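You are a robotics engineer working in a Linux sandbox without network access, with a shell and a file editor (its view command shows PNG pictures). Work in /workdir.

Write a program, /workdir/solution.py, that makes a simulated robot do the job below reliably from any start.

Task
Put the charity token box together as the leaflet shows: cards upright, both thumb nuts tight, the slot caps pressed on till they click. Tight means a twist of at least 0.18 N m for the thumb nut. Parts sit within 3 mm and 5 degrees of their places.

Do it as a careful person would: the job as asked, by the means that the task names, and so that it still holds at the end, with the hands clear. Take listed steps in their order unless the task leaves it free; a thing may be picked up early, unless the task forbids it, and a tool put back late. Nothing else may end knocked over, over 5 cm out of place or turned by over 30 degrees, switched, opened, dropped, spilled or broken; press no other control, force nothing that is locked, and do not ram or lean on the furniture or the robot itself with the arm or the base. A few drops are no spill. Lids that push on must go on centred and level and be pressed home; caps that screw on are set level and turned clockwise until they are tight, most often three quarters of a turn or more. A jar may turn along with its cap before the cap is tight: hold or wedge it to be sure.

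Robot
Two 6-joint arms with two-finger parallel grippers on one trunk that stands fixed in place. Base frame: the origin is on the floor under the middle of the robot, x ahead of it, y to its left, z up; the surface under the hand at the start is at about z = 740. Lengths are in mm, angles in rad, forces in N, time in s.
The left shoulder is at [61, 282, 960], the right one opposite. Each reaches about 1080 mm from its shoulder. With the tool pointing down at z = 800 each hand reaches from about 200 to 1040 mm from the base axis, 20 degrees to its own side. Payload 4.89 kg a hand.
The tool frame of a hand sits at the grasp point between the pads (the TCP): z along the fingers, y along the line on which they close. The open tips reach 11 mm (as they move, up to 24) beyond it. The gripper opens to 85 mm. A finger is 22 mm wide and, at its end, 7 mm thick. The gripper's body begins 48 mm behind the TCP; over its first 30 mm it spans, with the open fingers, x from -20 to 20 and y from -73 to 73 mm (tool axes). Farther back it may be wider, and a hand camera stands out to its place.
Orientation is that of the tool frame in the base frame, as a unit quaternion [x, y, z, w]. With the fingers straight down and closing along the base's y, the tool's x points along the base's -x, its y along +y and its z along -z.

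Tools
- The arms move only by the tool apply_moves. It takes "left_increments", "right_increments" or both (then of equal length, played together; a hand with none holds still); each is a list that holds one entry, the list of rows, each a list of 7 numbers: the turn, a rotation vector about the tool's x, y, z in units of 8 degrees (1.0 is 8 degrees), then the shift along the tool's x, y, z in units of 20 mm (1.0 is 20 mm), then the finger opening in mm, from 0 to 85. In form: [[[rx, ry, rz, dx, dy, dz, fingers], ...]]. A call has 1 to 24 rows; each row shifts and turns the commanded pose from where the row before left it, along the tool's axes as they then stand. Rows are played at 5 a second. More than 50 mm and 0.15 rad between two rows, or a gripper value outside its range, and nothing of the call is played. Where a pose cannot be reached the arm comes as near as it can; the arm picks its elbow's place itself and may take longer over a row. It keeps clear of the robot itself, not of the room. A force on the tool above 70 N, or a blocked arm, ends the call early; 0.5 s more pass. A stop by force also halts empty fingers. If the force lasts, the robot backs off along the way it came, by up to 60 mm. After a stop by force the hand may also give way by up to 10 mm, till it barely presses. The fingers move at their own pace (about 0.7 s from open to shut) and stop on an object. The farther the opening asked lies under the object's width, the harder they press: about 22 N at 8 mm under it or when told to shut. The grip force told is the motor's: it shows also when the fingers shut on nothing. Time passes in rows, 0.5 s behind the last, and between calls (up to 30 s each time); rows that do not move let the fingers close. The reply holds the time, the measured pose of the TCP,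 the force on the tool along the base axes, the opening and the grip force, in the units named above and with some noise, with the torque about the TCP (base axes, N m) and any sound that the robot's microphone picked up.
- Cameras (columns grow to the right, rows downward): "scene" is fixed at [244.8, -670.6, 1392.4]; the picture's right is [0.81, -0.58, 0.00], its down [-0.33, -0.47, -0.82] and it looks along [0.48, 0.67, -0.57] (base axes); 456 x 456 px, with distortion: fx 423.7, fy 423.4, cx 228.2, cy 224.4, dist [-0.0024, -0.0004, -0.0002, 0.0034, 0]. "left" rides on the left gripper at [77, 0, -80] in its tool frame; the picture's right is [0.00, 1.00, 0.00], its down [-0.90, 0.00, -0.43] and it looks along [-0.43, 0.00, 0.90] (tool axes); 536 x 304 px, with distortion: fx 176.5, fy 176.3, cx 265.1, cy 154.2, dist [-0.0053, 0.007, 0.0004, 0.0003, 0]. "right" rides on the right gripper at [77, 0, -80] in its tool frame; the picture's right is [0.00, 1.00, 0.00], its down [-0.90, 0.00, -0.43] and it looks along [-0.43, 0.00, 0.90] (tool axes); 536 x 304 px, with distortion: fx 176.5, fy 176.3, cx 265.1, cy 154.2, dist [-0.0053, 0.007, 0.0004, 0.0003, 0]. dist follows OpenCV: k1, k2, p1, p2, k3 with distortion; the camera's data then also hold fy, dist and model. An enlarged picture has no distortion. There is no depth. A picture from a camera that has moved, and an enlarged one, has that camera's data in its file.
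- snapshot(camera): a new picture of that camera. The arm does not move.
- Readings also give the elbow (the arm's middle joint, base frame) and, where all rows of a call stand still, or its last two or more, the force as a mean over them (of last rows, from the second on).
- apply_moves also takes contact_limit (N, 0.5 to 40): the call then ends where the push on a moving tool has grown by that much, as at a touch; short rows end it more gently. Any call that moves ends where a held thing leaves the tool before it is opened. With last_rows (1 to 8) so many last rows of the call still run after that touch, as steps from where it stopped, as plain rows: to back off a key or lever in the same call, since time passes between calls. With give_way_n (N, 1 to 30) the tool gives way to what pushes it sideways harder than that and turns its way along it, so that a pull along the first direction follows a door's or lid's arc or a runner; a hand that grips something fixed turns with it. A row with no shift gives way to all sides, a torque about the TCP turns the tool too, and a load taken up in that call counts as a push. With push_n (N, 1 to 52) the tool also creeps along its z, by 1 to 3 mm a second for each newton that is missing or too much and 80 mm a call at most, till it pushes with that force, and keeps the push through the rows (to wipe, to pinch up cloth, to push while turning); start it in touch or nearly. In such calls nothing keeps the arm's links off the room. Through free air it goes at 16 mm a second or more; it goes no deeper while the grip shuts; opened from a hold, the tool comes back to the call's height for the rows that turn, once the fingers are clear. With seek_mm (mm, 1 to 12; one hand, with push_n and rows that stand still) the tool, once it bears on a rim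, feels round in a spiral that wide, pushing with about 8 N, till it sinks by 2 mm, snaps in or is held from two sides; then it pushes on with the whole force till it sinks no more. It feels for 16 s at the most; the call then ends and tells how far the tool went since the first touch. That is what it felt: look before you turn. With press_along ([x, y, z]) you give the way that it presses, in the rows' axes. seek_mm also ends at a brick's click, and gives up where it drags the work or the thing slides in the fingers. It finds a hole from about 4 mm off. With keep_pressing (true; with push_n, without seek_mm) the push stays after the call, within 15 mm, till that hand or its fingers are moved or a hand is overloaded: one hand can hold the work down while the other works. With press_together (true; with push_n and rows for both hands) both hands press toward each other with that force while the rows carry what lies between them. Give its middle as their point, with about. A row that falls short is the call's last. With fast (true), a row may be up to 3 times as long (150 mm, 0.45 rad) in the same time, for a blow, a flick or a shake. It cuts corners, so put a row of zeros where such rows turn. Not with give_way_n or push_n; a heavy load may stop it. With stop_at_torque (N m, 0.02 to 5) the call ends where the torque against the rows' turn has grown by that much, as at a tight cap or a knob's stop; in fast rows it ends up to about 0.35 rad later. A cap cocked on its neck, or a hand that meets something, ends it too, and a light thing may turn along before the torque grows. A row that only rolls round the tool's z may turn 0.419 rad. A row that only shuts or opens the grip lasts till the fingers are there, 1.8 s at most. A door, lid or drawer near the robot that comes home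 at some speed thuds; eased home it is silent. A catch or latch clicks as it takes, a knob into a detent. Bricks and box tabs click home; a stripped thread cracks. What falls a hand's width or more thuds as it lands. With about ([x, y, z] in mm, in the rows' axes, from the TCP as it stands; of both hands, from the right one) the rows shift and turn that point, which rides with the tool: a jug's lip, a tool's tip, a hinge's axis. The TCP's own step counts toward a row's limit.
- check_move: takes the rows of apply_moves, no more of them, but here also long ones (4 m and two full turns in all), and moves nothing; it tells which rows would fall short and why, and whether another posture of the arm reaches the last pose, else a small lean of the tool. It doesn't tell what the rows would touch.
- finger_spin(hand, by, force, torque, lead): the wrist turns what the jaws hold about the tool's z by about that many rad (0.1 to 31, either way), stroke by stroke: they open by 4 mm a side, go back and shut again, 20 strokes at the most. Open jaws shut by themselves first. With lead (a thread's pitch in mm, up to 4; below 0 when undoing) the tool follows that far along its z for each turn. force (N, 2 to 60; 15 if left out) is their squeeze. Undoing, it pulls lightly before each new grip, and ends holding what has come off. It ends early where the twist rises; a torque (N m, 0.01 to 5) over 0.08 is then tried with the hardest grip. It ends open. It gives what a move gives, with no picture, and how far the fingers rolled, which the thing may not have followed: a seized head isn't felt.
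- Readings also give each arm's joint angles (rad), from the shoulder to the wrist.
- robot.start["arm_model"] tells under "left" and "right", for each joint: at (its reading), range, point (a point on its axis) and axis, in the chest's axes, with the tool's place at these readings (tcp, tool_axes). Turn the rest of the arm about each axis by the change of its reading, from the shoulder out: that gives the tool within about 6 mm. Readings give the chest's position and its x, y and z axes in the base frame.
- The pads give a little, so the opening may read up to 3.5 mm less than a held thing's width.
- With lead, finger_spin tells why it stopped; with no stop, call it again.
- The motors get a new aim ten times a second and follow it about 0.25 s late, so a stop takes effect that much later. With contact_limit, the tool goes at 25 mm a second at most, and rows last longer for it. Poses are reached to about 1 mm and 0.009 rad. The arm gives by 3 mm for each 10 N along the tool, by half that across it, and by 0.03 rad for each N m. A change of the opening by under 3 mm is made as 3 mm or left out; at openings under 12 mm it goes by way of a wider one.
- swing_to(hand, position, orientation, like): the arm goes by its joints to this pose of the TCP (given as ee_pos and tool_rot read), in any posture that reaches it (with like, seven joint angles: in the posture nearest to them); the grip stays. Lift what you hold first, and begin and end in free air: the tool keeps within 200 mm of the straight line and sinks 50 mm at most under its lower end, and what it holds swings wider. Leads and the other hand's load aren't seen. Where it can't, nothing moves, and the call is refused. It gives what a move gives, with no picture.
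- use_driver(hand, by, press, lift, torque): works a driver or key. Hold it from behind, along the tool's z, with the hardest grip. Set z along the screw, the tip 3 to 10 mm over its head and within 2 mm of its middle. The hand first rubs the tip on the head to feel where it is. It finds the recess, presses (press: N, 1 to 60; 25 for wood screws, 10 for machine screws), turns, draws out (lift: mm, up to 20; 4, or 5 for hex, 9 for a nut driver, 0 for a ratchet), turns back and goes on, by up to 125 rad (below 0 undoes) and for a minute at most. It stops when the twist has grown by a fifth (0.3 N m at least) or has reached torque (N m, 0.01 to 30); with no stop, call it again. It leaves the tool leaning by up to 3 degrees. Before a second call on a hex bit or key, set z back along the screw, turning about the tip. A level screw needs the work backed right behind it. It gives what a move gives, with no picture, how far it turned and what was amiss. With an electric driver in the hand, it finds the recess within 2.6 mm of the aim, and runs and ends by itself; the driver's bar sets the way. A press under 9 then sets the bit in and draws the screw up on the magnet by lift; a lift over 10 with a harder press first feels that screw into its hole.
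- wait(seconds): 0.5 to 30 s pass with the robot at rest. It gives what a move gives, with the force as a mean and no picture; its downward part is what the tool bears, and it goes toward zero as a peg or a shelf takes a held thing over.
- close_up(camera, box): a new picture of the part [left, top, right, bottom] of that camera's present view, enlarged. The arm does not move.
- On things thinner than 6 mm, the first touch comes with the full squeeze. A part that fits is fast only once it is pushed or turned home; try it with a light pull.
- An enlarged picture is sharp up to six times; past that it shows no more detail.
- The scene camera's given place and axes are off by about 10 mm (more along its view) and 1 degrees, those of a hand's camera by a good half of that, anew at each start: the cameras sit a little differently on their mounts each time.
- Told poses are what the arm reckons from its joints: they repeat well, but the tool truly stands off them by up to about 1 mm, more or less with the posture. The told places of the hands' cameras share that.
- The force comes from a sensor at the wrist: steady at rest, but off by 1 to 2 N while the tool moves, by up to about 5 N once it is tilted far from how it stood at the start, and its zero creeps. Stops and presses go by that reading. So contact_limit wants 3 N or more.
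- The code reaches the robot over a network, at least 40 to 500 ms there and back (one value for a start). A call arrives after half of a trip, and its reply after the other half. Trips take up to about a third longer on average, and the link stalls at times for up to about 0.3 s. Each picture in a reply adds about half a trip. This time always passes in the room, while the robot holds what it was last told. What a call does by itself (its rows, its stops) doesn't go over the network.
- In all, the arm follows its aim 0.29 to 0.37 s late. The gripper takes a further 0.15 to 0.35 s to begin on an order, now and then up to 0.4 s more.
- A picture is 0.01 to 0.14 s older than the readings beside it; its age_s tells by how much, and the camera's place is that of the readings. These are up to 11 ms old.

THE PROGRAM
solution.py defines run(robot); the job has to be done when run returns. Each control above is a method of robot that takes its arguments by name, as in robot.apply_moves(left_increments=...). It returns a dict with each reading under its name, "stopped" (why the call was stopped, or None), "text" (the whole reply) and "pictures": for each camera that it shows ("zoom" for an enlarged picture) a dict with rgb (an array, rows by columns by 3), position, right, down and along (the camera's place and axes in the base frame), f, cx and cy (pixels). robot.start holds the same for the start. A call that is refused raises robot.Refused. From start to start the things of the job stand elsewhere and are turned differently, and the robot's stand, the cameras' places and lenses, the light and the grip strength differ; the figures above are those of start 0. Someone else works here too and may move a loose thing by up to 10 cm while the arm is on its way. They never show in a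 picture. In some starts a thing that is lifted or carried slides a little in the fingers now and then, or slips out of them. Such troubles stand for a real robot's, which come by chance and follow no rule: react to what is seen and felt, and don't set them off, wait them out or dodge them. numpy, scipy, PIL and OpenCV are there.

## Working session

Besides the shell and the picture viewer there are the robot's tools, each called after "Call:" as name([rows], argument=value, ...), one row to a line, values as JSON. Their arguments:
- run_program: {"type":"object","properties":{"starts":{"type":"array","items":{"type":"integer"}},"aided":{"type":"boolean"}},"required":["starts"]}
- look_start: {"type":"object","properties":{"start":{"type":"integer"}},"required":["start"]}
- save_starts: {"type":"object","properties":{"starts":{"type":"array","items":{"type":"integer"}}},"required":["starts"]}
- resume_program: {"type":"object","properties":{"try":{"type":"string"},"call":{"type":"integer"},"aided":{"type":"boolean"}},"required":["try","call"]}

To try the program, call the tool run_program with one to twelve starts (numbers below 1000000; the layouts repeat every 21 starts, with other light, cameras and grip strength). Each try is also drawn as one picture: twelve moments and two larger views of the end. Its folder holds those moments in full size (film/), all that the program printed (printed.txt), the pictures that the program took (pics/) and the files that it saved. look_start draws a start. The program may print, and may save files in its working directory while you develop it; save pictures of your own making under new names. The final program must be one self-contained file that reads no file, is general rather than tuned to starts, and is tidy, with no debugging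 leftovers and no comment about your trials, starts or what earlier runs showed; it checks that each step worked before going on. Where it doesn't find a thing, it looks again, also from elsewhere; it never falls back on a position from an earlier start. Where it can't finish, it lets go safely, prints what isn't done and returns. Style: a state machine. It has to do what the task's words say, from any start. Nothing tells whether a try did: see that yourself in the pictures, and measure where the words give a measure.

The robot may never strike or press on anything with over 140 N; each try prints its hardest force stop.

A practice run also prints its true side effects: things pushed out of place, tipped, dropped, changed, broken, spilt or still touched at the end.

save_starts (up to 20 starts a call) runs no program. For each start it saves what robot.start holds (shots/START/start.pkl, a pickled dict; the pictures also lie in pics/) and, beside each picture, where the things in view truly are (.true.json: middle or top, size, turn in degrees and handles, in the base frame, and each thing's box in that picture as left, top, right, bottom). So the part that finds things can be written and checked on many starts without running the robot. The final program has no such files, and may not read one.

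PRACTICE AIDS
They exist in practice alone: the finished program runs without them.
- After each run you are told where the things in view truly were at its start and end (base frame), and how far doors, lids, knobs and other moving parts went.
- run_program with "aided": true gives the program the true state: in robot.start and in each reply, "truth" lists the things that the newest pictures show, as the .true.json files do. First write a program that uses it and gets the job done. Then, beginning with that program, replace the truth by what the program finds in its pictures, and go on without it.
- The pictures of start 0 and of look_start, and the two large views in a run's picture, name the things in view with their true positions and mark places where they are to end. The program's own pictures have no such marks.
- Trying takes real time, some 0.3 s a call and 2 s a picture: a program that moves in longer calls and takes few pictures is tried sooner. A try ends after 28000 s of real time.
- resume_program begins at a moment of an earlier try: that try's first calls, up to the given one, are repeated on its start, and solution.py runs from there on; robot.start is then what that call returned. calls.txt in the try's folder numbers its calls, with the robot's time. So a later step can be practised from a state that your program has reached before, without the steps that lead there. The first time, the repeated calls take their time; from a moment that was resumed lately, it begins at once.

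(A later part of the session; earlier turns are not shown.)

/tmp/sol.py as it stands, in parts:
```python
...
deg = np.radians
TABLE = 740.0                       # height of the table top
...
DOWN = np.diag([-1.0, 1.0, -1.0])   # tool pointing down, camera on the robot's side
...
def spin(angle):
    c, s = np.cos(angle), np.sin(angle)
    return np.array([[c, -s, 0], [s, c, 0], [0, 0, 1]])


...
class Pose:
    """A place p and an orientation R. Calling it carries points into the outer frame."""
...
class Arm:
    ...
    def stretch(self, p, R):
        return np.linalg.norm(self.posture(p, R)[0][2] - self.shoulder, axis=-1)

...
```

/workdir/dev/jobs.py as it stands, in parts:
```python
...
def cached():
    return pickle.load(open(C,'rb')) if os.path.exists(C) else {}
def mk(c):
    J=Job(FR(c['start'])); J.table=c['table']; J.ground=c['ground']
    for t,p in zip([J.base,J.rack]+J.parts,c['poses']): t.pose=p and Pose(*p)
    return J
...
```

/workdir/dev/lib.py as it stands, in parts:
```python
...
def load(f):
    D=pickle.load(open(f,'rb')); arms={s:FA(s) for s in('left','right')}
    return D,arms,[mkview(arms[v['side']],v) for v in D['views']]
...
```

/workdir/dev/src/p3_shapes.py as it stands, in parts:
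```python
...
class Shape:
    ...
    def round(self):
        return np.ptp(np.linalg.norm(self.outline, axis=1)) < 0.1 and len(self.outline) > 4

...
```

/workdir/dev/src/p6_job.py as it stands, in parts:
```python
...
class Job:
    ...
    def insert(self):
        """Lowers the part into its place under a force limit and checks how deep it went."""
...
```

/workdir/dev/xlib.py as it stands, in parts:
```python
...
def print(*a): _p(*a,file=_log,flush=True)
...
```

Call:
run_program(starts=[8,6,10,16,19,2,7,11,14,15,18], aided=true)

```text
start 8: the program ran to its end; ended at 1474 s after 666 calls; force stops 0; side effects: none; picture: runs/021_start8/film.png
truly, at the start (base frame, mm): token tube middle [783.0, 412.0, 791.0], turned -104.0 degrees; token tube middle [1061.0, 414.0, 791.0], turned 2.0 degrees; token tube middle [901.0, 452.0, 791.0], turned 162.0 degrees; top plate middle [866.0, 304.0, 746.0], turned 1.0 degrees; blue cause card middle [892.0, -199.0, 770.0], turned 18.0 degrees; yellow cause card middle [905.0, -239.0, 770.0], turned 18.0 degrees; red cause card middle [879.0, -159.0, 770.0], turned 18.0 degrees; thumb nut middle [991.0, -61.0, 748.0], turned -173.0 degrees; thumb nut middle [1034.0, 106.0, 748.0], turned 162.0 degrees; blue slot cap middle [730.0, -264.0, 749.0], turned 59.0 degrees; yellow slot cap middle [904.0, -349.0, 749.0], turned 103.0 degrees; red slot cap middle [693.0, -133.0, 749.0], turned 170.0 degrees; card rack middle [892.0, -199.0, 748.0], turned -72.0 degrees; token box base middle [856.0, 95.0, 809.0], turned -93.0 degrees
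truly, at the end (base frame, mm): token tube middle [870.0, 26.0, 809.0], turned -149.0 degrees; token tube middle [876.0, 163.0, 809.0], turned -62.0 degrees; token tube middle [873.0, 95.0, 809.0], turned 93.0 degrees; top plate middle [872.0, 95.0, 862.0], turned -93.0 degrees; blue cause card middle [815.0, 165.0, 783.0], turned 87.0 degrees; yellow cause card middle [812.0, 97.0, 783.0], turned 87.0 degrees; red cause card middle [808.0, 29.0, 783.0], turned 87.0 degrees; thumb nut middle [867.0, -41.0, 876.0], turned 132.0 degrees; thumb nut middle [879.0, 229.0, 876.0], turned 179.0 degrees; blue slot cap middle [876.0, 163.0, 872.0], turned 87.0 degrees; yellow slot cap middle [872.0, 95.0, 872.0], turned 86.0 degrees; red slot cap middle [869.0, 27.0, 872.0], turned 89.0 degrees
The token box is put together.

start 6: the program ran to its end; ended at 1112 s after 385 calls; force stops 0; side effects: none; picture: runs/021_start6/film.png
truly, at the start (base frame, mm): token tube middle [610.0, 330.0, 791.0], turned -162.0 degrees; token tube middle [805.0, 309.0, 791.0], turned -92.0 degrees; token tube middle [713.0, 407.0, 791.0], turned -134.0 degrees; top plate middle [943.0, 140.0, 746.0], turned -77.0 degrees; blue cause card middle [863.0, -187.0, 770.0], turned -1.0 degrees; yellow cause card middle [863.0, -229.0, 770.0], turned -1.0 degrees; red cause card middle [864.0, -145.0, 770.0], turned -1.0 degrees; thumb nut middle [642.0, -274.0, 748.0], turned -180.0 degrees; thumb nut middle [925.0, -61.0, 748.0], turned -14.0 degrees; blue slot cap middle [715.0, -236.0, 749.0], turned -46.0 degrees; yellow slot cap middle [709.0, -331.0, 749.0], turned 19.0 degrees; red slot cap middle [850.0, -357.0, 749.0], turned -27.0 degrees; token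 box base middle [793.0, 44.0, 809.0], turned -92.0 degrees; card rack middle [863.0, -187.0, 748.0], turned -91.0 degrees
truly, at the end (base frame, mm): token tube middle [808.0, -24.0, 809.0], turned 142.0 degrees; token tube middle [815.0, 111.0, 809.0], turned -158.0 degrees; token tube middle [811.0, 44.0, 809.0], turned 156.0 degrees; top plate middle [811.0, 44.0, 862.0], turned -92.0 degrees; blue cause card middle [752.0, 114.0, 783.0], turned -92.0 degrees; yellow cause card middle [750.0, 46.0, 783.0], turned 88.0 degrees; red cause card middle [747.0, -22.0, 783.0], turned 87.0 degrees; thumb nut middle [817.0, 179.0, 876.0], turned -164.0 degrees; thumb nut middle [805.0, -91.0, 876.0], turned -106.0 degrees; blue slot cap middle [814.0, 112.0, 872.0], turned -92.0 degrees; yellow slot cap middle [811.0, 44.0, 872.0], turned 88.0 degrees; red slot cap middle [809.0, -24.0, 872.0], turned -92.0 degrees
The token box is put together.

start 10: the program ran to its end; ended at 837 s after 326 calls; force stops 0; side effects: none; picture: runs/021_start10/film.png
truly, at the start (base frame, mm): token tube middle [963.0, 465.0, 791.0], turned -84.0 degrees; token tube middle [714.0, 586.0, 791.0], turned 78.0 degrees; token tube middle [653.0, 468.0, 791.0], turned 56.0 degrees; top plate middle [865.0, 387.0, 746.0], turned 2.0 degrees; blue cause card middle [825.0, -77.0, 770.0], turned 21.0 degrees; yellow cause card middle [840.0, -116.0, 770.0], turned 21.0 degrees; red cause card middle [810.0, -38.0, 770.0], turned 21.0 degrees; thumb nut middle [674.0, -94.0, 748.0], turned 149.0 degrees; thumb nut middle [988.0, -30.0, 748.0], turned -91.0 degrees; blue slot cap middle [928.0, 93.0, 749.0], turned 62.0 degrees; yellow slot cap middle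 [638.0, 125.0, 749.0], turned -50.0 degrees; red slot cap middle [963.0, -174.0, 749.0], turned 143.0 degrees; card rack middle [825.0, -77.0, 748.0], turned -69.0 degrees
truly, at the end (base frame, mm): token tube middle [800.0, 230.0, 809.0], turned -156.0 degrees; token tube middle [803.0, 161.0, 809.0], turned -8.0 degrees; token tube middle [805.0, 93.0, 809.0], turned -4.0 degrees; top plate middle [803.0, 161.0, 862.0], turned -88.0 degrees; blue cause card middle [739.0, 228.0, 783.0], turned -87.0 degrees; yellow cause card middle [741.0, 159.0, 783.0], turned 92.0 degrees; red cause card middle [742.0, 91.0, 783.0], turned -89.0 degrees; thumb nut middle [798.0, 296.0, 876.0], turned -28.0 degrees; thumb nut middle [807.0, 26.0, 876.0], turned -83.0 degrees; blue slot cap middle [800.0, 229.0, 872.0], turned 92.0 degrees; yellow slot cap middle [803.0, 161.0, 872.0], turned -88.0 degrees; red slot cap middle [805.0, 93.0, 872.0], turned -87.0 degrees
The token box is put together.

start 16: the program ran to its end; ended at 1882 s after 470 calls; force stops 0; side effects: none; picture: runs/021_start16/film.png
truly, at the start (base frame, mm): token tube middle [646.0, 159.0, 791.0], turned -60.0 degrees; token tube middle [690.0, 372.0, 791.0], turned 133.0 degrees; token tube middle [738.0, 289.0, 791.0], turned 93.0 degrees; top plate middle [952.0, 154.0, 746.0], turned 100.0 degrees; blue cause card middle [828.0, -223.0, 770.0], turned 9.0 degrees; yellow cause card middle [835.0, -264.0, 770.0], turned 9.0 degrees; red cause card middle [821.0, -181.0, 770.0], turned 9.0 degrees; thumb nut middle [682.0, -330.0, 748.0], turned 72.0 degrees; thumb nut middle [685.0, -165.0, 748.0], turned 69.0 degrees; blue slot cap middle [750.0, -324.0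, 749.0], turned -77.0 degrees; yellow slot cap middle [671.0, -461.0, 749.0], turned 174.0 degrees; red slot cap middle [1005.0, -289.0, 749.0], turned -119.0 degrees; token box base middle [786.0, 11.0, 809.0], turned -87.0 degrees; card rack middle [828.0, -223.0, 748.0], turned -81.0 degrees
truly, at the end (base frame, mm): token tube middle [804.0, 12.0, 809.0], turned -101.0 degrees; token tube middle [806.0, -57.0, 809.0], turned 90.0 degrees; token tube middle [800.0, 79.0, 809.0], turned 42.0 degrees; top plate middle [803.0, 11.0, 862.0], turned -88.0 degrees; blue cause card middle [738.0, 77.0, 783.0], turned -88.0 degrees; yellow cause card middle [742.0, 8.0, 783.0], turned 92.0 degrees; red cause card middle [744.0, -60.0, 783.0], turned -88.0 degrees; thumb nut middle [797.0, 146.0, 876.0], turned 37.0 degrees; thumb nut middle [809.0, -123.0, 876.0], turned 22.0 degrees; blue slot cap middle [800.0, 79.0, 872.0], turned -87.0 degrees; yellow slot cap middle [803.0, 11.0, 872.0], turned -87.0 degrees; red slot cap middle [806.0, -57.0, 872.0], turned -90.0 degrees
The token box is put together.

start 19: the program ran to its end; ended at 1150 s after 465 calls; force stops 0; side effects: none; picture: runs/021_start19/film.png
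truly, at the start (base frame, mm): token tube middle [714.0, 419.0, 791.0], turned -106.0 degrees; token tube middle [723.0, 252.0, 791.0], turned 159.0 degrees; token tube middle [902.0, 307.0, 791.0], turned 94.0 degrees; top plate middle [1008.0, 157.0, 746.0], turned -101.0 degrees; blue cause card middle [938.0, -193.0, 770.0], turned -8.0 degrees; yellow cause card middle [932.0, -234.0, 770.0], turned -8.0 degrees; red cause card middle [944.0, -151.0, 770.0], turned -8.0 degrees; thumb nut middle [638.0, -252.0, 748.0], turned -102.0 degrees; thumb nut middle [706.0, 19.0, 748.0], turned -86.0 degrees; blue slot cap middle [796.0, -328.0, 749.0], turned 41.0 degrees; yellow slot cap middle [850.0, -206.0, 749.0], turned 100.0 degrees; red slot cap middle [676.0, -174.0, 749.0], turned 35.0 degrees; token box base middle [820.0, 59.0, 809.0], turned -96.0 degrees
truly, at the end (base frame, mm): token tube middle [830.0, -11.0, 809.0], turned -173.0 degrees; token tube middle [838.0, 57.0, 809.0], turned 90.0 degrees; token tube middle [844.0, 125.0, 809.0], turned 23.0 degrees; top plate middle [838.0, 58.0, 862.0], turned -96.0 degrees; blue cause card middle [784.0, 132.0, 783.0], turned -96.0 degrees; yellow cause card middle [776.0, 64.0, 783.0], turned 84.0 degrees; red cause card middle [770.0, -5.0, 783.0], turned 84.0 degrees; thumb nut middle [824.0, -77.0, 876.0], turned -118.0 degrees; thumb nut middle [851.0, 192.0, 876.0], turned -84.0 degrees; blue slot cap middle [845.0, 125.0, 872.0], turned 85.0 degrees; yellow slot cap middle [838.0, 58.0, 872.0], turned 85.0 degrees; red slot cap middle [832.0, -10.0, 872.0], turned 84.0 degrees
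The token box is put together.

start 2: the program ran to its end; ended at 950 s after 350 calls; force stops 0; side effects: none; picture: runs/021_start2/film.png
truly, at the start (base frame, mm): token tube middle [639.0, 517.0, 791.0], turned 78.0 degrees; token tube middle [800.0, 422.0, 791.0], turned 47.0 degrees; token tube middle [857.0, 510.0, 791.0], turned -78.0 degrees; top plate middle [754.0, 312.0, 746.0], turned 7.0 degrees; blue cause card middle [917.0, -129.0, 770.0], turned -21.0 degrees; yellow cause card middle [901.0, -169.0, 770.0], turned -21.0 degrees; red cause card middle [932.0, -90.0, 770.0], turned -21.0 degrees; thumb nut middle [703.0, -212.0, 748.0], turned -129.0 degrees; thumb nut middle [935.0, -10.0, 748.0], turned 66.0 degrees; blue slot cap middle [909.0, -310.0, 749.0], turned -87.0 degrees; yellow slot cap middle [684.0, 75.0, 749.0], turned -80.0 degrees; red slot cap middle [808.0, -130.0, 749.0], turned -61.0 degrees; token box base middle [797.0, 115.0, 809.0], turned -84.0 degrees
truly, at the end (base frame, mm): token tube middle [822.0, 51.0, 809.0], turned 12.0 degrees; token tube middle [814.0, 118.0, 809.0], turned -15.0 degrees; token tube middle [806.0, 185.0, 809.0], turned -141.0 degrees; top plate middle [815.0, 117.0, 862.0], turned -84.0 degrees; blue cause card middle [746.0, 179.0, 783.0], turned -84.0 degrees; yellow cause card middle [753.0, 110.0, 783.0], turned 96.0 degrees; red cause card middle [760.0, 43.0, 783.0], turned -83.0 degrees; thumb nut middle [800.0, 252.0, 876.0], turned -130.0 degrees; thumb nut middle [829.0, -17.0, 876.0], turned 3.0 degrees; blue slot cap middle [808.0, 185.0, 872.0], turned -84.0 degrees; yellow slot cap middle [815.0, 117.0, 872.0], turned -83.0 degrees; red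 slot cap middle [822.0, 50.0, 872.0], turned -84.0 degrees
The token box is put together.

start 7: the program ran to its end; ended at 897 s after 356 calls; force stops 0; side effects: none; picture: runs/021_start7/film.png
truly, at the start (base frame, mm): token tube middle [710.0, 25.0, 791.0], turned 98.0 degrees; token tube middle [1045.0, 290.0, 791.0], turned -101.0 degrees; token tube middle [814.0, 390.0, 791.0], turned 150.0 degrees; top plate middle [843.0, 192.0, 746.0], turned -1.0 degrees; blue cause card middle [825.0, -302.0, 770.0], turned -26.0 degrees; yellow cause card middle [807.0, -339.0, 770.0], turned -26.0 degrees; red cause card middle [843.0, -264.0, 770.0], turned -26.0 degrees; thumb nut middle [695.0, -126.0, 748.0], turned -28.0 degrees; thumb nut middle [933.0, -175.0, 748.0], turned 82.0 degrees; blue slot cap middle [696.0, -509.0, 749.0], turned -124.0 degrees; yellow slot cap middle [900.0, -528.0, 749.0], turned -18.0 degrees; red slot cap middle [1012.0, -38.0, 749.0], turned 40.0 degrees; card rack middle [825.0, -302.0, 748.0], turned -116.0 degrees
truly, at the end (base frame, mm): token tube middle [846.0, -130.0, 809.0], turned 109.0 degrees; token tube middle [861.0, 6.0, 809.0], turned -155.0 degrees; token tube middle [853.0, -61.0, 809.0], turned 74.0 degrees; top plate middle [854.0, -63.0, 862.0], turned -96.0 degrees; blue cause card middle [800.0, 14.0, 783.0], turned -96.0 degrees; yellow cause card middle [792.0, -55.0, 783.0], turned 83.0 degrees; red cause card middle [785.0, -123.0, 783.0], turned 83.0 degrees; thumb nut middle [869.0, 72.0, 876.0], turned 178.0 degrees; thumb nut middle [838.0, -196.0, 876.0], turned -35.0 degrees; blue slot cap middle [861.0, 5.0, 872.0], turned -96.0 degrees; yellow slot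 cap middle [854.0, -63.0, 872.0], turned 83.0 degrees; red slot cap middle [846.0, -130.0, 872.0], turned 84.0 degrees
The token box is put together.

start 11: the program ran to its end; ended at 870 s after 348 calls; force stops 0; side effects: none; picture: runs/021_start11/film.png
truly, at the start (base frame, mm): token tube middle [719.0, 407.0, 791.0], turned -79.0 degrees; token tube middle [857.0, 435.0, 791.0], turned 24.0 degrees; token tube middle [698.0, 311.0, 791.0], turned 67.0 degrees; top plate middle [859.0, 229.0, 746.0], turned 1.0 degrees; blue cause card middle [833.0, -213.0, 770.0], turned -14.0 degrees; yellow cause card middle [823.0, -254.0, 770.0], turned -14.0 degrees; red cause card middle [844.0, -172.0, 770.0], turned -14.0 degrees; thumb nut middle [673.0, 175.0, 748.0], turned -24.0 degrees; thumb nut middle [963.0, -46.0, 748.0], turned 107.0 degrees; blue slot cap middle [963.0, -330.0, 749.0], turned -119.0 degrees; yellow slot cap middle [811.0, -465.0, 749.0], turned 73.0 degrees; red slot cap middle [710.0, -222.0, 749.0], turned 98.0 degrees; card rack middle [833.0, -213.0, 748.0], turned -104.0 degrees
truly, at the end (base frame, mm): token tube middle [833.0, 25.0, 809.0], turned -143.0 degrees; token tube middle [833.0, 94.0, 809.0], turned -41.0 degrees; token tube middle [833.0, -42.0, 809.0], turned 17.0 degrees; top plate middle [833.0, 25.0, 862.0], turned -90.0 degrees; blue cause card middle [770.0, 94.0, 783.0], turned -90.0 degrees; yellow cause card middle [771.0, 25.0, 783.0], turned 91.0 degrees; red cause card middle [771.0, -44.0, 783.0], turned 91.0 degrees; thumb nut middle [832.0, 160.0, 876.0], turned -48.0 degrees; thumb nut middle [834.0, -110.0, 876.0], turned 25.0 degrees; blue slot cap middle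 [833.0, 93.0, 872.0], turned -89.0 degrees; yellow slot cap middle [833.0, 25.0, 872.0], turned 90.0 degrees; red slot cap middle [833.0, -43.0, 872.0], turned 91.0 degrees
The token box is put together.

start 14: the program ran to its end; ended at 959 s after 325 calls; force stops 0; side effects: none; picture: runs/021_start14/film.png
truly, at the start (base frame, mm): token tube middle [991.0, 467.0, 791.0], turned -61.0 degrees; token tube middle [791.0, 498.0, 791.0], turned -115.0 degrees; token tube middle [749.0, 413.0, 791.0], turned -111.0 degrees; top plate middle [884.0, 277.0, 746.0], turned -15.0 degrees; blue cause card middle [830.0, -193.0, 770.0], turned -10.0 degrees; yellow cause card middle [823.0, -234.0, 770.0], turned -10.0 degrees; red cause card middle [838.0, -151.0, 770.0], turned -10.0 degrees; thumb nut middle [731.0, -260.0, 748.0], turned 178.0 degrees; thumb nut middle [912.0, 84.0, 748.0], turned -2.0 degrees; blue slot cap middle [703.0, -319.0, 749.0], turned -104.0 degrees; yellow slot cap middle [919.0, -112.0, 749.0], turned -174.0 degrees; red slot cap middle [648.0, -29.0, 749.0], turned 59.0 degrees; card rack middle [830.0, -193.0, 748.0], turned -100.0 degrees; token box base middle [794.0, 54.0, 809.0], turned -96.0 degrees
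truly, at the end (base frame, mm): token tube middle [821.0, 119.0, 809.0], turned -139.0 degrees; token tube middle [813.0, 52.0, 809.0], turned 167.0 degrees; token tube middle [804.0, -16.0, 809.0], turned -169.0 degrees; top plate middle [813.0, 51.0, 862.0], turned -96.0 degrees; blue cause card middle [759.0, 126.0, 783.0], turned -96.0 degrees; yellow cause card middle [751.0, 58.0, 783.0], turned 84.0 degrees; red cause card middle [743.0, -10.0, 783.0], turned 84.0 degrees; thumb nut middle [797.0, -83.0, 876.0], turned 119.0 degrees; thumb nut middle [828.0, 185.0, 876.0], turned -14.0 degrees; blue slot cap middle [820.0, 119.0, 872.0], turned -96.0 degrees; yellow slot cap middle [813.0, 51.0, 872.0], turned -96.0 degrees; red slot cap middle [805.0, -17.0, 872.0], turned 84.0 degrees
The token box is put together.

start 15: the program ran to its end; ended at 1809 s after 651 calls; force stops 0; side effects: none; picture: runs/021_start15/film.png
truly, at the start (base frame, mm): token tube middle [1056.0, 397.0, 791.0], turned 20.0 degrees; token tube middle [835.0, 309.0, 791.0], turned 82.0 degrees; token tube middle [870.0, 399.0, 791.0], turned 31.0 degrees; top plate middle [886.0, 205.0, 746.0], turned 1.0 degrees; blue cause card middle [918.0, -288.0, 770.0], turned 3.0 degrees; yellow cause card middle [920.0, -330.0, 770.0], turned 3.0 degrees; red cause card middle [915.0, -246.0, 770.0], turned 3.0 degrees; thumb nut middle [746.0, -182.0, 748.0], turned 106.0 degrees; thumb nut middle [710.0, -235.0, 748.0], turned 60.0 degrees; blue slot cap middle [764.0, -449.0, 749.0], turned -41.0 degrees; yellow slot cap middle [834.0, -235.0, 749.0], turned -19.0 degrees; red slot cap middle [760.0, 15.0, 749.0], turned -42.0 degrees
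truly, at the end (base frame, mm): token tube middle [908.0, 39.0, 809.0], turned -39.0 degrees; token tube middle [897.0, -99.0, 809.0], turned 79.0 degrees; token tube middle [902.0, -29.0, 809.0], turned -33.0 degrees; top plate middle [903.0, -31.0, 862.0], turned -95.0 degrees; blue cause card middle [848.0, 43.0, 783.0], turned -95.0 degrees; yellow cause card middle [842.0, -25.0, 783.0], turned 85.0 degrees; red cause card middle [835.0, -93.0, 783.0], turned -94.0 degrees; thumb nut middle [746.0, -182.0, 748.0], turned 106.0 degrees; thumb nut middle [710.0, -235.0, 748.0], turned 60.0 degrees; blue slot cap middle [764.0, -449.0, 749.0], turned -41.0 degrees; yellow slot cap middle [834.0, -235.0, 749.0], turned -19.0 degrees; red slot cap middle [760.0, 15.0, 749.0], turned -42.0 degrees
Can't go on: all tries at the left thumb nut have failed
Not done: the left thumb nut is not in its place; the right thumb nut is not in its place; the blue cap is not in its place; the yellow cap is not in its place; the red cap is not in its place.

start 18: the program ran to its end; ended at 937 s after 341 calls; force stops 0; side effects: none; picture: runs/021_start18/film.png
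truly, at the start (base frame, mm): token tube middle [778.0, 434.0, 791.0], turned 62.0 degrees; token tube middle [1000.0, -50.0, 791.0], turned -29.0 degrees; token tube middle [1019.0, 243.0, 791.0], turned -83.0 degrees; top plate middle [797.0, 219.0, 746.0], turned 10.0 degrees; blue cause card middle [790.0, -255.0, 770.0], turned 6.0 degrees; yellow cause card middle [795.0, -297.0, 770.0], turned 6.0 degrees; red cause card middle [786.0, -213.0, 770.0], turned 6.0 degrees; thumb nut middle [708.0, -102.0, 748.0], turned -31.0 degrees; thumb nut middle [1005.0, -178.0, 748.0], turned 53.0 degrees; blue slot cap middle [806.0, -446.0, 749.0], turned 116.0 degrees; yellow slot cap middle [920.0, -307.0, 749.0], turned 54.0 degrees; red slot cap middle [685.0, -25.0, 749.0], turned 154.0 degrees; card rack middle [790.0, -255.0, 748.0], turned -84.0 degrees; token box base middle [821.0, -27.0, 809.0], turned -89.0 degrees
truly, at the end (base frame, mm): token tube middle [839.0, -95.0, 809.0], turned 18.0 degrees; token tube middle [839.0, 41.0, 809.0], turned -74.0 degrees; token tube middle [840.0, -27.0, 809.0], turned -129.0 degrees; top plate middle [839.0, -27.0, 862.0], turned -90.0 degrees; blue cause card middle [777.0, 40.0, 783.0], turned -89.0 degrees; yellow cause card middle [777.0, -28.0, 783.0], turned 90.0 degrees; red cause card middle [778.0, -96.0, 783.0], turned -90.0 degrees; thumb nut middle [838.0, 108.0, 876.0], turned -35.0 degrees; thumb nut middle [840.0, -162.0, 876.0], turned 30.0 degrees; blue slot cap middle [839.0, 41.0, 872.0], turned 91.0 degrees; yellow slot cap middle [839.0, -27.0, 872.0], turned 90.0 degrees; red slot cap middle [839.0, -95.0, 872.0], turned 91.0 degrees
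The token box is put together.
```

```bash
cd /workdir && python3 dev/st.py 021 1200; grep -n "== left thumb\|NOPLAN" runs/021_start15/log.txt | head -5
```

```text
021_start10 | red cap: lpc ai check press inspect finish
021_start11 | blue card: lpc ai ai check; blue cap: lpc ai seek check press; red cap: lpc ai seek check press inspect finish seek
021_start14 | right nut: lpc ai seek tighten check; red cap: lpc ai check press inspect finish seek
021_start15 | yellow card: locate MOVED; red card: lpc ai ai check; NOPLAN left nut: scan search inspect; NOPLAN left nut: scan search inspect; NOPLAN left nut: scan search inspect; NOPLAN left nut: scan search inspect; NOPLAN left nut: scan search inspect; NOPLAN left nut: scan search inspect; NOPLAN left nut: scan search inspect; NOPLAN left nut: scan search inspect; NOPLAN left nut: scan search inspect; NOPLAN left nut: scan search inspect; NOPLAN left nut: scan search inspect; NOPLAN left nut: scan search inspect; NOPLAN left nut: scan search inspect; NOPLAN left nut: scan search inspect; NOPLAN left nut: scan search inspect; NOPLAN left nut: scan search inspect; NOPLAN left nut: scan search inspect; NOPLAN left nut: scan search inspect; NOPLAN left nut: scan search inspect; NOPLAN left nut: scan search inspect finish
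021_start16 | blue cap: lpc ai check press reverse_plate; left nut: lpc ai seek tighten check; red cap: lpc ai check press inspect finish seek
021_start18 | left nut: lpc ai seek tighten check; red cap: lpc ai check press inspect finish seek
021_start19 | red card: lpc SLIP scan search survey search survey search inspect; RELAY PLATE white: locate pick scan search inspect; RELAY PLATE white: lpc scan search inspect; top plate: lpc SLIP scan search inspect; left nut: lpc ai seek tighten check; right nut: lpc ai seek tighten check; red cap: lpc ai check press inspect finish seek
021_start2 | yellow card: locate MOVED pick carry ai check; red card: lpc ai ai check; left nut: lpc ai seek tighten check; yellow cap: lpc ai seek check press; red cap: lpc ai check press inspect finish seek
021_start6 | left nut: locate pick scan search inspect; yellow cap: lpc SLIP scan search inspect; yellow cap: lpc ai seek check press; red cap: lpc ai check press inspect finish seek
021_start7 | red cap: lpc ai check press inspect finish
021_start8 | blue card: lpc SLIP scan search survey search survey search inspect; yellow card: lpc ai ai ai check; red card: lpc ai ai ai ai ai check; top plate: locate pick scan search inspect; top plate: lpc SLIP scan search survey search inspect; RELAY PLATE white: lpc SLIP scan search inspect; RELAY PLATE white: lpc SLIP scan search inspect; RELAY PLATE white: lpc SLIP scan search inspect; blue cap: lpc ai seek check press; red cap: lpc ai seek check press inspect finish seek
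211:== NOPLAN left thumb nut cpu 15.1
229:== NOPLAN left thumb nut cpu 15.5
247:== NOPLAN left thumb nut cpu 15.7
265:== NOPLAN left thumb nut cpu 15.9
283:== NOPLAN left thumb nut cpu 15.9
```

View /workdir/runs/021_start15/film.png

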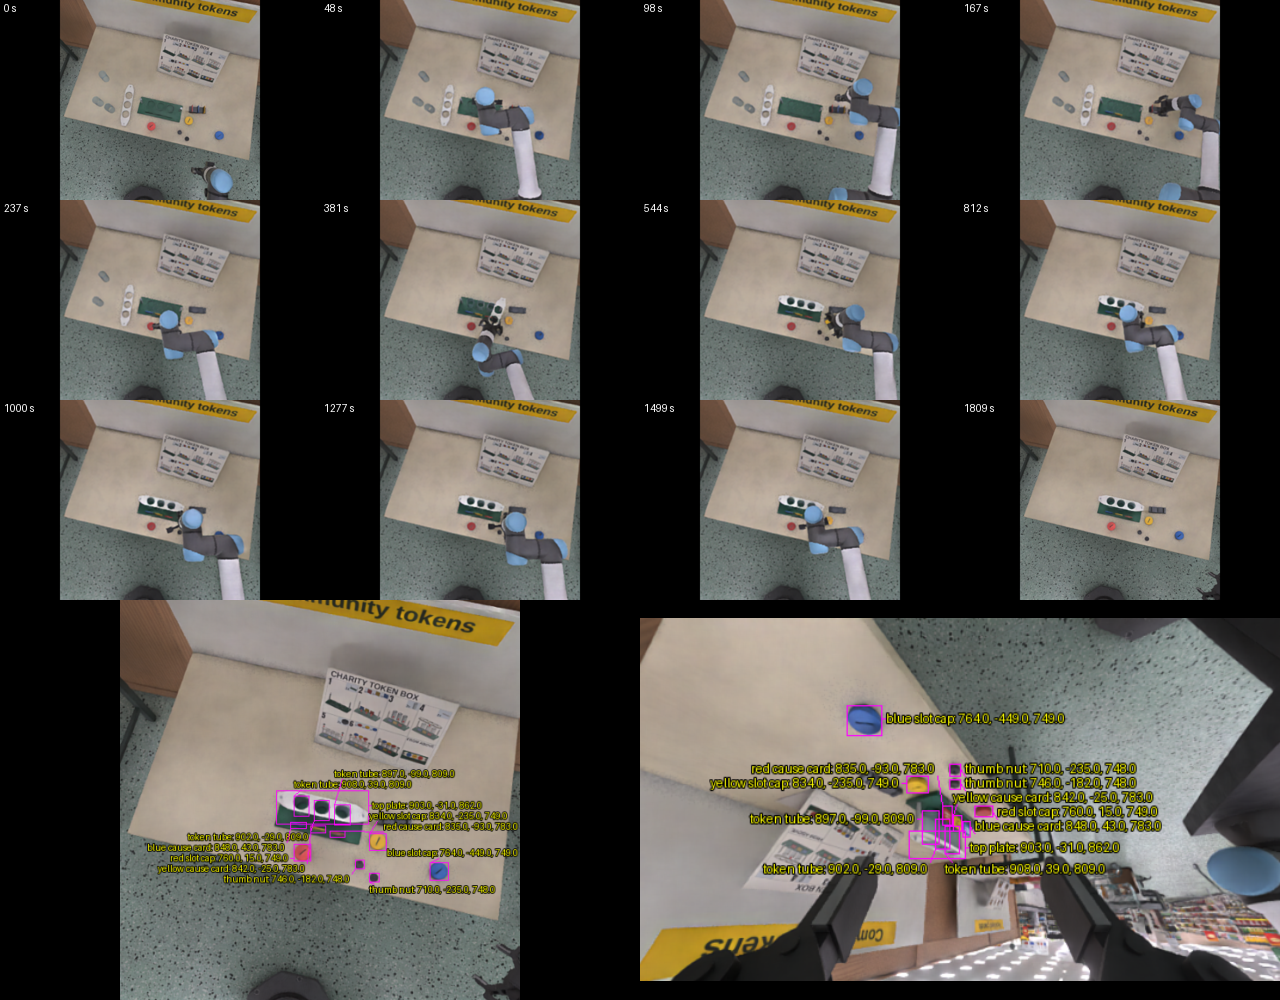

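```bash
cd /workdir/dev && cat jobs.py | head -40; cat lib.py | head -40; ls ../shots | tr '\n' ' '; grep -n "fit SOCKETS\|fit PLATE" ../runs/021_start15/log.txt | tail -3; python3 - <<'E'
import pickle
d=pickle.load(open('/workdir/runs/021_start15/data.pkl','rb'))
s=d['start']; print(s['chest position'], s['chest axes']); 
import json; print(json.dumps(s['arm_model']['left'])[:1500])
E
```

```text
"cache of detected layouts for offline planning"
import sys,os; sys.path.insert(0,'/workdir/dev')
from t2 import *
C='/workdir/dev/jobs.pkl'
def cached():
    return pickle.load(open(C,'rb')) if os.path.exists(C) else {}
def mk(c):
    J=Job(FR(c['start'])); J.table=c['table']; J.ground=c['ground']
    for t,p in zip([J.base,J.rack]+J.parts,c['poses']): t.pose=p and Pose(*p)
    return J
def step(J):
    "one plan, carried out in thought"
    t0=time.time(); st=J.choose()
    if st.__name__!='locate': return None,' => '+st.__name__
    p=J.plan; t=p.part.pose@p.grip; lean=np.degrees(lean_of(t.R)); J.arm=p.arm
    out=f" {p.place.name.split()[0 if p.part.shape is TUBE else -1][:3] if p.place else 'RELAY:'+p.part.colour+'%.0f'%np.degrees(p.goal.tilt)}{p.arm.side[0].upper()}{lean:.0f}({p.cost:.0f}{',%.0fs'%(time.time()-t0) if time.time()-t0>3 else ''})"
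    if p.place: p.place.part=p.part; p.place.done=True
    p.part.pose=p.goal@p.turn
    return p,out
if __name__=='__main__':
    K=cached()
    for f in sorted(glob.glob(sys.argv[1])):
        n=int(f.split('start')[1].split('/')[0])%21
        if n in K: continue
        J=job(f); st=dict(J.link.reading); st['pictures']={s:dict(rgb=np.zeros((304,536,1),np.uint8),**{k:v for k,v in st['pictures'][s].items() if k!='rgb'}) for s in('left','right')}
        K[n]=dict(start=st,table=J.table,ground=J.ground,poses=[t.pose and (t.pose.p,t.pose.R) for t in [J.base,J.rack]+J.parts])
    pickle.dump(K,open(C,'wb')); print(sorted(K))
import sys,glob,pickle,time
src=''.join(open(f).read() for f in sorted(glob.glob('/workdir/dev/src/p*.py')))
open('/tmp/sol.py','w').write(src); sys.path.insert(0,'/tmp')
from sol import *
import sol
from PIL import Image
np.set_printoptions(precision=2,suppress=True,linewidth=170)
class FA:
    def __init__(s,side): s.side=side; s.mount=Pose()
    def read(s,n): return s.op
def mkview(arm,v):
    if v['pic']['rgb'].ndim<3: v['pic']['rgb']=cv2.imdecode(v['pic']['rgb'],1)
    arm.pose=Pose(v['pos'],Rotation.from_quat(v['rot']).as_matrix()); arm.op=v['opening']; w=View(arm,v['pic']); w.tag=v.get('tag'); return w
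def load(f):
    D=pickle.load(open(f,'rb')); arms={s:FA(s) for s in('left','right')}
    return D,arms,[mkview(arms[v['side']],v) for v in D['views']]
def draw(view,items,k=1):
    im=cv2.resize(np.uint8(view.rgb),None,fx=k,fy=k,interpolation=cv2.INTER_CUBIC)
    im[cv2.resize(view.free,None,fx=k,fy=k)<.5]//=2
    for shape,colour,pose in items:
        for c in shape.contours:
            pts,n,_=view.trace(c,pose)
            if not len(pts): continue
            px=view.project(pose(pts)); e,g=view.edges(px,n,c.tint or COLOURS[colour][1],3)
            sp=np.hypot(.5,.2*view.scale(pose(pts)))
            for p,q,gg,s in zip(px,e,g,sp):
                cv2.circle(im,tuple(np.int32(np.round(((p+.5)*k-.5)*16))),12,(0,255,0) if gg and np.linalg.norm(p-q)<2.5*s else (255,0,255),-1,cv2.LINE_AA,4)
    return im
def sheet(ims,out,cols=3):
    h=max(i.shape[0] for i in ims); w=max(i.shape[1] for i in ims); M=np.zeros((h*((len(ims)+cols-1)//cols),w*cols,3),np.uint8)
    for i,im in enumerate(ims): M[i//cols*h:i//cols*h+im.shape[0],i%cols*w:i%cols*w+im.shape[1]]=im
    Image.fromarray(M).save(out)
def drops(pattern='runs/018_*'):
    """(run, state, views, wide view, truth) for each dropped part that stayed on the table"""
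    out=[]
    for d in sorted(glob.glob('/workdir/'+pattern)):
        D,arms,views=load(d+'/data.pkl')
        for s,(p,R) in D['mounts'].items(): arms[s].mount=Pose(p,R)
        G={}
        for k,v in enumerate(D['views']):
0 1 10 11 12 13 14 15 16 17 18 19 2 21 22 23 24 25 26 27 28 29 3 30 31 32 33 34 35 36 37 38 39 4 40 5 6 7 8 9 565:    fit SOCKETS green #650 sup=0.53 at=[890.34  35.22 740.  ] d=[ 0.34 -4.78  0.  ] r=[-0.    0.    1.18] TRUE-est=[ -5.3 -63.2  -0.5] yaw-0.2 tilt0
566:    fit SOCKETS green #650 sup=0.52 at=[890.35  35.37 740.  ] d=[0.01 0.14 0.  ] r=[-0.  0. -0.] TRUE-est=[ -5.3 -63.4  -0.5] yaw-0.2 tilt0
567:    fit PLATE white #650 sup=0.87 at=[902.78 -29.85 856.47] d=[ 0.48 -0.05  0.47] r=[-0.41  0.01  0.08] TRUE-est=[ 0.2 -1.1 -0.5] yaw-0.2 tilt0
[-0.1, -0.3, 959.9] [[1.0, -0.0002, 0.0], [0.0002, 1.0, 0.0], [0.0, 0.0, 1.0]]
{"at": [-0.85923, -0.28885, 0.0, 2.08584, 1.79647, 1.57167, -0.86027], "range": [[-2.96706, 2.96706], [-1.65806, 1.95477], [0.0, 0.0], [0.03491, 2.86234], [-1.15192, 4.76475], [-2.96706, 2.96706], [-3.05433, 3.05433]], "point": [[60.0, 420.0, 0.0], [164.5, 329.9, 0.0], [164.5, 329.9, 0.0], [-13.8, 323.7, 407.4], [235.7, 613.0, 319.5], [331.9, 530.1, 319.5], [397.1, 605.8, 219.4]], "axis": [[0.0, 0.0, -1.0], [-0.7573, 0.6531, 0.0], [0.0, 0.0, 0.0], [-0.7573, 0.6531, 0.0], [0.7573, -0.6531, 0.0], [0.6531, 0.7573, -0.0006], [0.0011, -0.0001, 1.0]], "slides": [false, false, false, false, false, false, false], "tcp": [396.9, 605.9, 77.4], "tool_axes": [[-1.0, 0.0011, 0.0011], [0.0011, 1.0, 0.0001], [-0.0011, 0.0001, -1.0]]}
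```

```bash
cd /workdir/dev && cat > /tmp/q.py <<'E'
import sys; sys.path.insert(0,'/workdir/dev')
from jobs import *
import json
K=cached(); print(sorted(K))
J=mk(K[0])
for n in list(range(20))+list(range(21,41)):
    b=None
    for f in glob.glob(f'/workdir/shots/{n}/pics/*.true.json'):
        T=json.load(open(f)); T=T if isinstance(T,list) else T.get('things',T)
        for t in T:
            if 'base' in t['name']: b=t
    if b is None and n in K: 
        p,R=K[n]['poses'][0]; b=dict(centre=p.round(),yaw=np.degrees(Pose(p,R).yaw).round())
    if b is None: print(n,'-'); continue
    base=Pose([*b['centre'][:2],TABLE],spin(deg(b['yaw'])))
    o=[]
    for pl in J.places[7:9]:
        s=(base@pl.seat).p+[0,0,28]
        o.append(min(a.stretch(s,DOWN) for a in J.arms))
    print(n,b['centre'],b['yaw'],np.round(o))
E
python3 /tmp/q.py; grep -n "fit SOCKETS" ../runs/021_start15/log.txt | tail -12 | cut -c1-150
```

```text
[0, 1, 2, 4, 5, 6, 8, 9, 10, 12, 13, 14, 16, 19]
0 [797.0, 7.0, 809.0] -90.0 [716. 721.]
1 [819.0, 48.0, 809.0] -97.0 [740. 740.]
2 [797.0, 115.0, 809.0] -84.0 [672. 778.]
3 -
4 [790.0, -33.0, 809.0] -89.0 [722. 703.]
5 [831.0, 208.0, 809.0] -85.0 [693. 782.]
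6 [793.0, 44.0, 809.0] -92.0 [705. 726.]
7 -
8 [856.0, 95.0, 809.0] -93.0 [754. 801.]
9 [867. -25. 740.] -94.0 [801. 766.]
10 [785. 160. 740.] -88.0 [661. 756.]
11 -
12 [789.0, -15.0, 809.0] -97.0 [732. 690.]
13 [776.  86. 740.] -89.0 [670. 735.]
14 [794.0, 54.0, 809.0] -96.0 [712. 723.]
15 -
16 [786.0, 11.0, 809.0] -87.0 [698. 719.]
17 [826.0, 18.0, 809.0] -95.0 [751. 740.]
18 [821.0, -27.0, 809.0] -89.0 [748. 734.]
19 [820.0, 59.0, 809.0] -96.0 [735. 748.]
21 [797.0, 7.0, 809.0] -90.0 [716. 721.]
22 [819.0, 48.0, 809.0] -97.0 [740. 740.]
23 [797.0, 115.0, 809.0] -84.0 [672. 778.]
24 [826.0, -34.0, 809.0] -92.0 [762. 729.]
25 [790.0, -33.0, 809.0] -89.0 [722. 703.]
26 [831.0, 208.0, 809.0] -85.0 [693. 782.]
27 [793.0, 44.0, 809.0] -92.0 [705. 726.]
28 [836.0, -60.0, 809.0] -96.0 [790. 722.]
29 [856.0, 95.0, 809.0] -93.0 [754. 801.]
30 -
31 [785.0, 161.0, 809.0] -88.0 [661. 755.]
32 [815.0, 25.0, 809.0] -90.0 [727. 744.]
33 [789.0, -15.0, 809.0] -97.0 [732. 690.]
34 [775.0, 85.0, 809.0] -89.0 [670. 734.]
35 -
36 -
37 -
38 [826.0, 18.0, 809.0] -95.0 [751. 740.]
39 -
40 [820.0, 59.0, 809.0] -96.0 [735. 748.]
543:    fit SOCKETS green #629 sup=0.89 at=[885.14 -27.72 740.  ] d=[ 0.39 -0.22 -0.  ] r=[-0.    0.   -0.05] TRUE-est=[-0.1 -0.3 -0.5] yaw-0.1 tilt0
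544:    fit SOCKETS green #629 sup=0.89 at=[885.14 -27.71 740.  ] d=[-0.01  0.   -0.  ] r=[-0.  0.  0.] TRUE-est=[-0.1 -0.3 -0.5] yaw-0.1 tilt0
545:    fit SOCKETS green #629 sup=0.88 at=[885.14 -27.71 740.  ] d=[ 1.14  0.29 -0.  ] r=[-0.    0.    1.14] TRUE-est=[-0.1 -0.3 -0.5] yaw-0.1 tilt0
546:    fit SOCKETS green #629 sup=0.89 at=[885.14 -27.71 740.  ] d=[-0.  0. -0.] r=[-0.  0.  0.] TRUE-est=[-0.1 -0.3 -0.5] yaw-0.1 tilt0
547:    fit SOCKETS green #629 sup=0.42 at=[890.71  36.93 740.  ] d=[ 0.71 -1.07  0.  ] r=[-0.    0.    1.31] TRUE-est=[ -5.7 -64.9  -0.5] yaw-0.3 til
548:    fit SOCKETS green #629 sup=0.43 at=[890.72  37.08 740.  ] d=[0.02 0.15 0.  ] r=[-0.    0.   -0.01] TRUE-est=[ -5.7 -65.1  -0.5] yaw-0.3 tilt0
561:    fit SOCKETS green #650 sup=0.94 at=[884.93 -27.83 740.  ] d=[-0.21 -0.12 -0.  ] r=[ 0.    0.   -0.02] TRUE-est=[ 0.1 -0.2 -0.5] yaw-0.1 tilt0
562:    fit SOCKETS green #650 sup=0.94 at=[884.93 -27.83 740.  ] d=[ 0. -0. -0.] r=[ 0.  0. -0.] TRUE-est=[ 0.1 -0.2 -0.5] yaw-0.1 tilt0
563:    fit SOCKETS green #650 sup=0.93 at=[884.93 -27.82 740.  ] d=[ 0.93  0.18 -0.  ] r=[0.   0.   1.12] TRUE-est=[ 0.1 -0.2 -0.5] yaw-0.1 tilt0
564:    fit SOCKETS green #650 sup=0.94 at=[884.93 -27.83 740.  ] d=[-0.01 -0.02 -0.  ] r=[ 0.    0.   -0.01] TRUE-est=[ 0.1 -0.2 -0.5] yaw-0.1 tilt0
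565:    fit SOCKETS green #650 sup=0.53 at=[890.34  35.22 740.  ] d=[ 0.34 -4.78  0.  ] r=[-0.    0.    1.18] TRUE-est=[ -5.3 -63.2  -0.5] yaw-0.2 til
566:    fit SOCKETS green #650 sup=0.52 at=[890.35  35.37 740.  ] d=[0.01 0.14 0.  ] r=[-0.  0. -0.] TRUE-est=[ -5.3 -63.4  -0.5] yaw-0.2 tilt0
```

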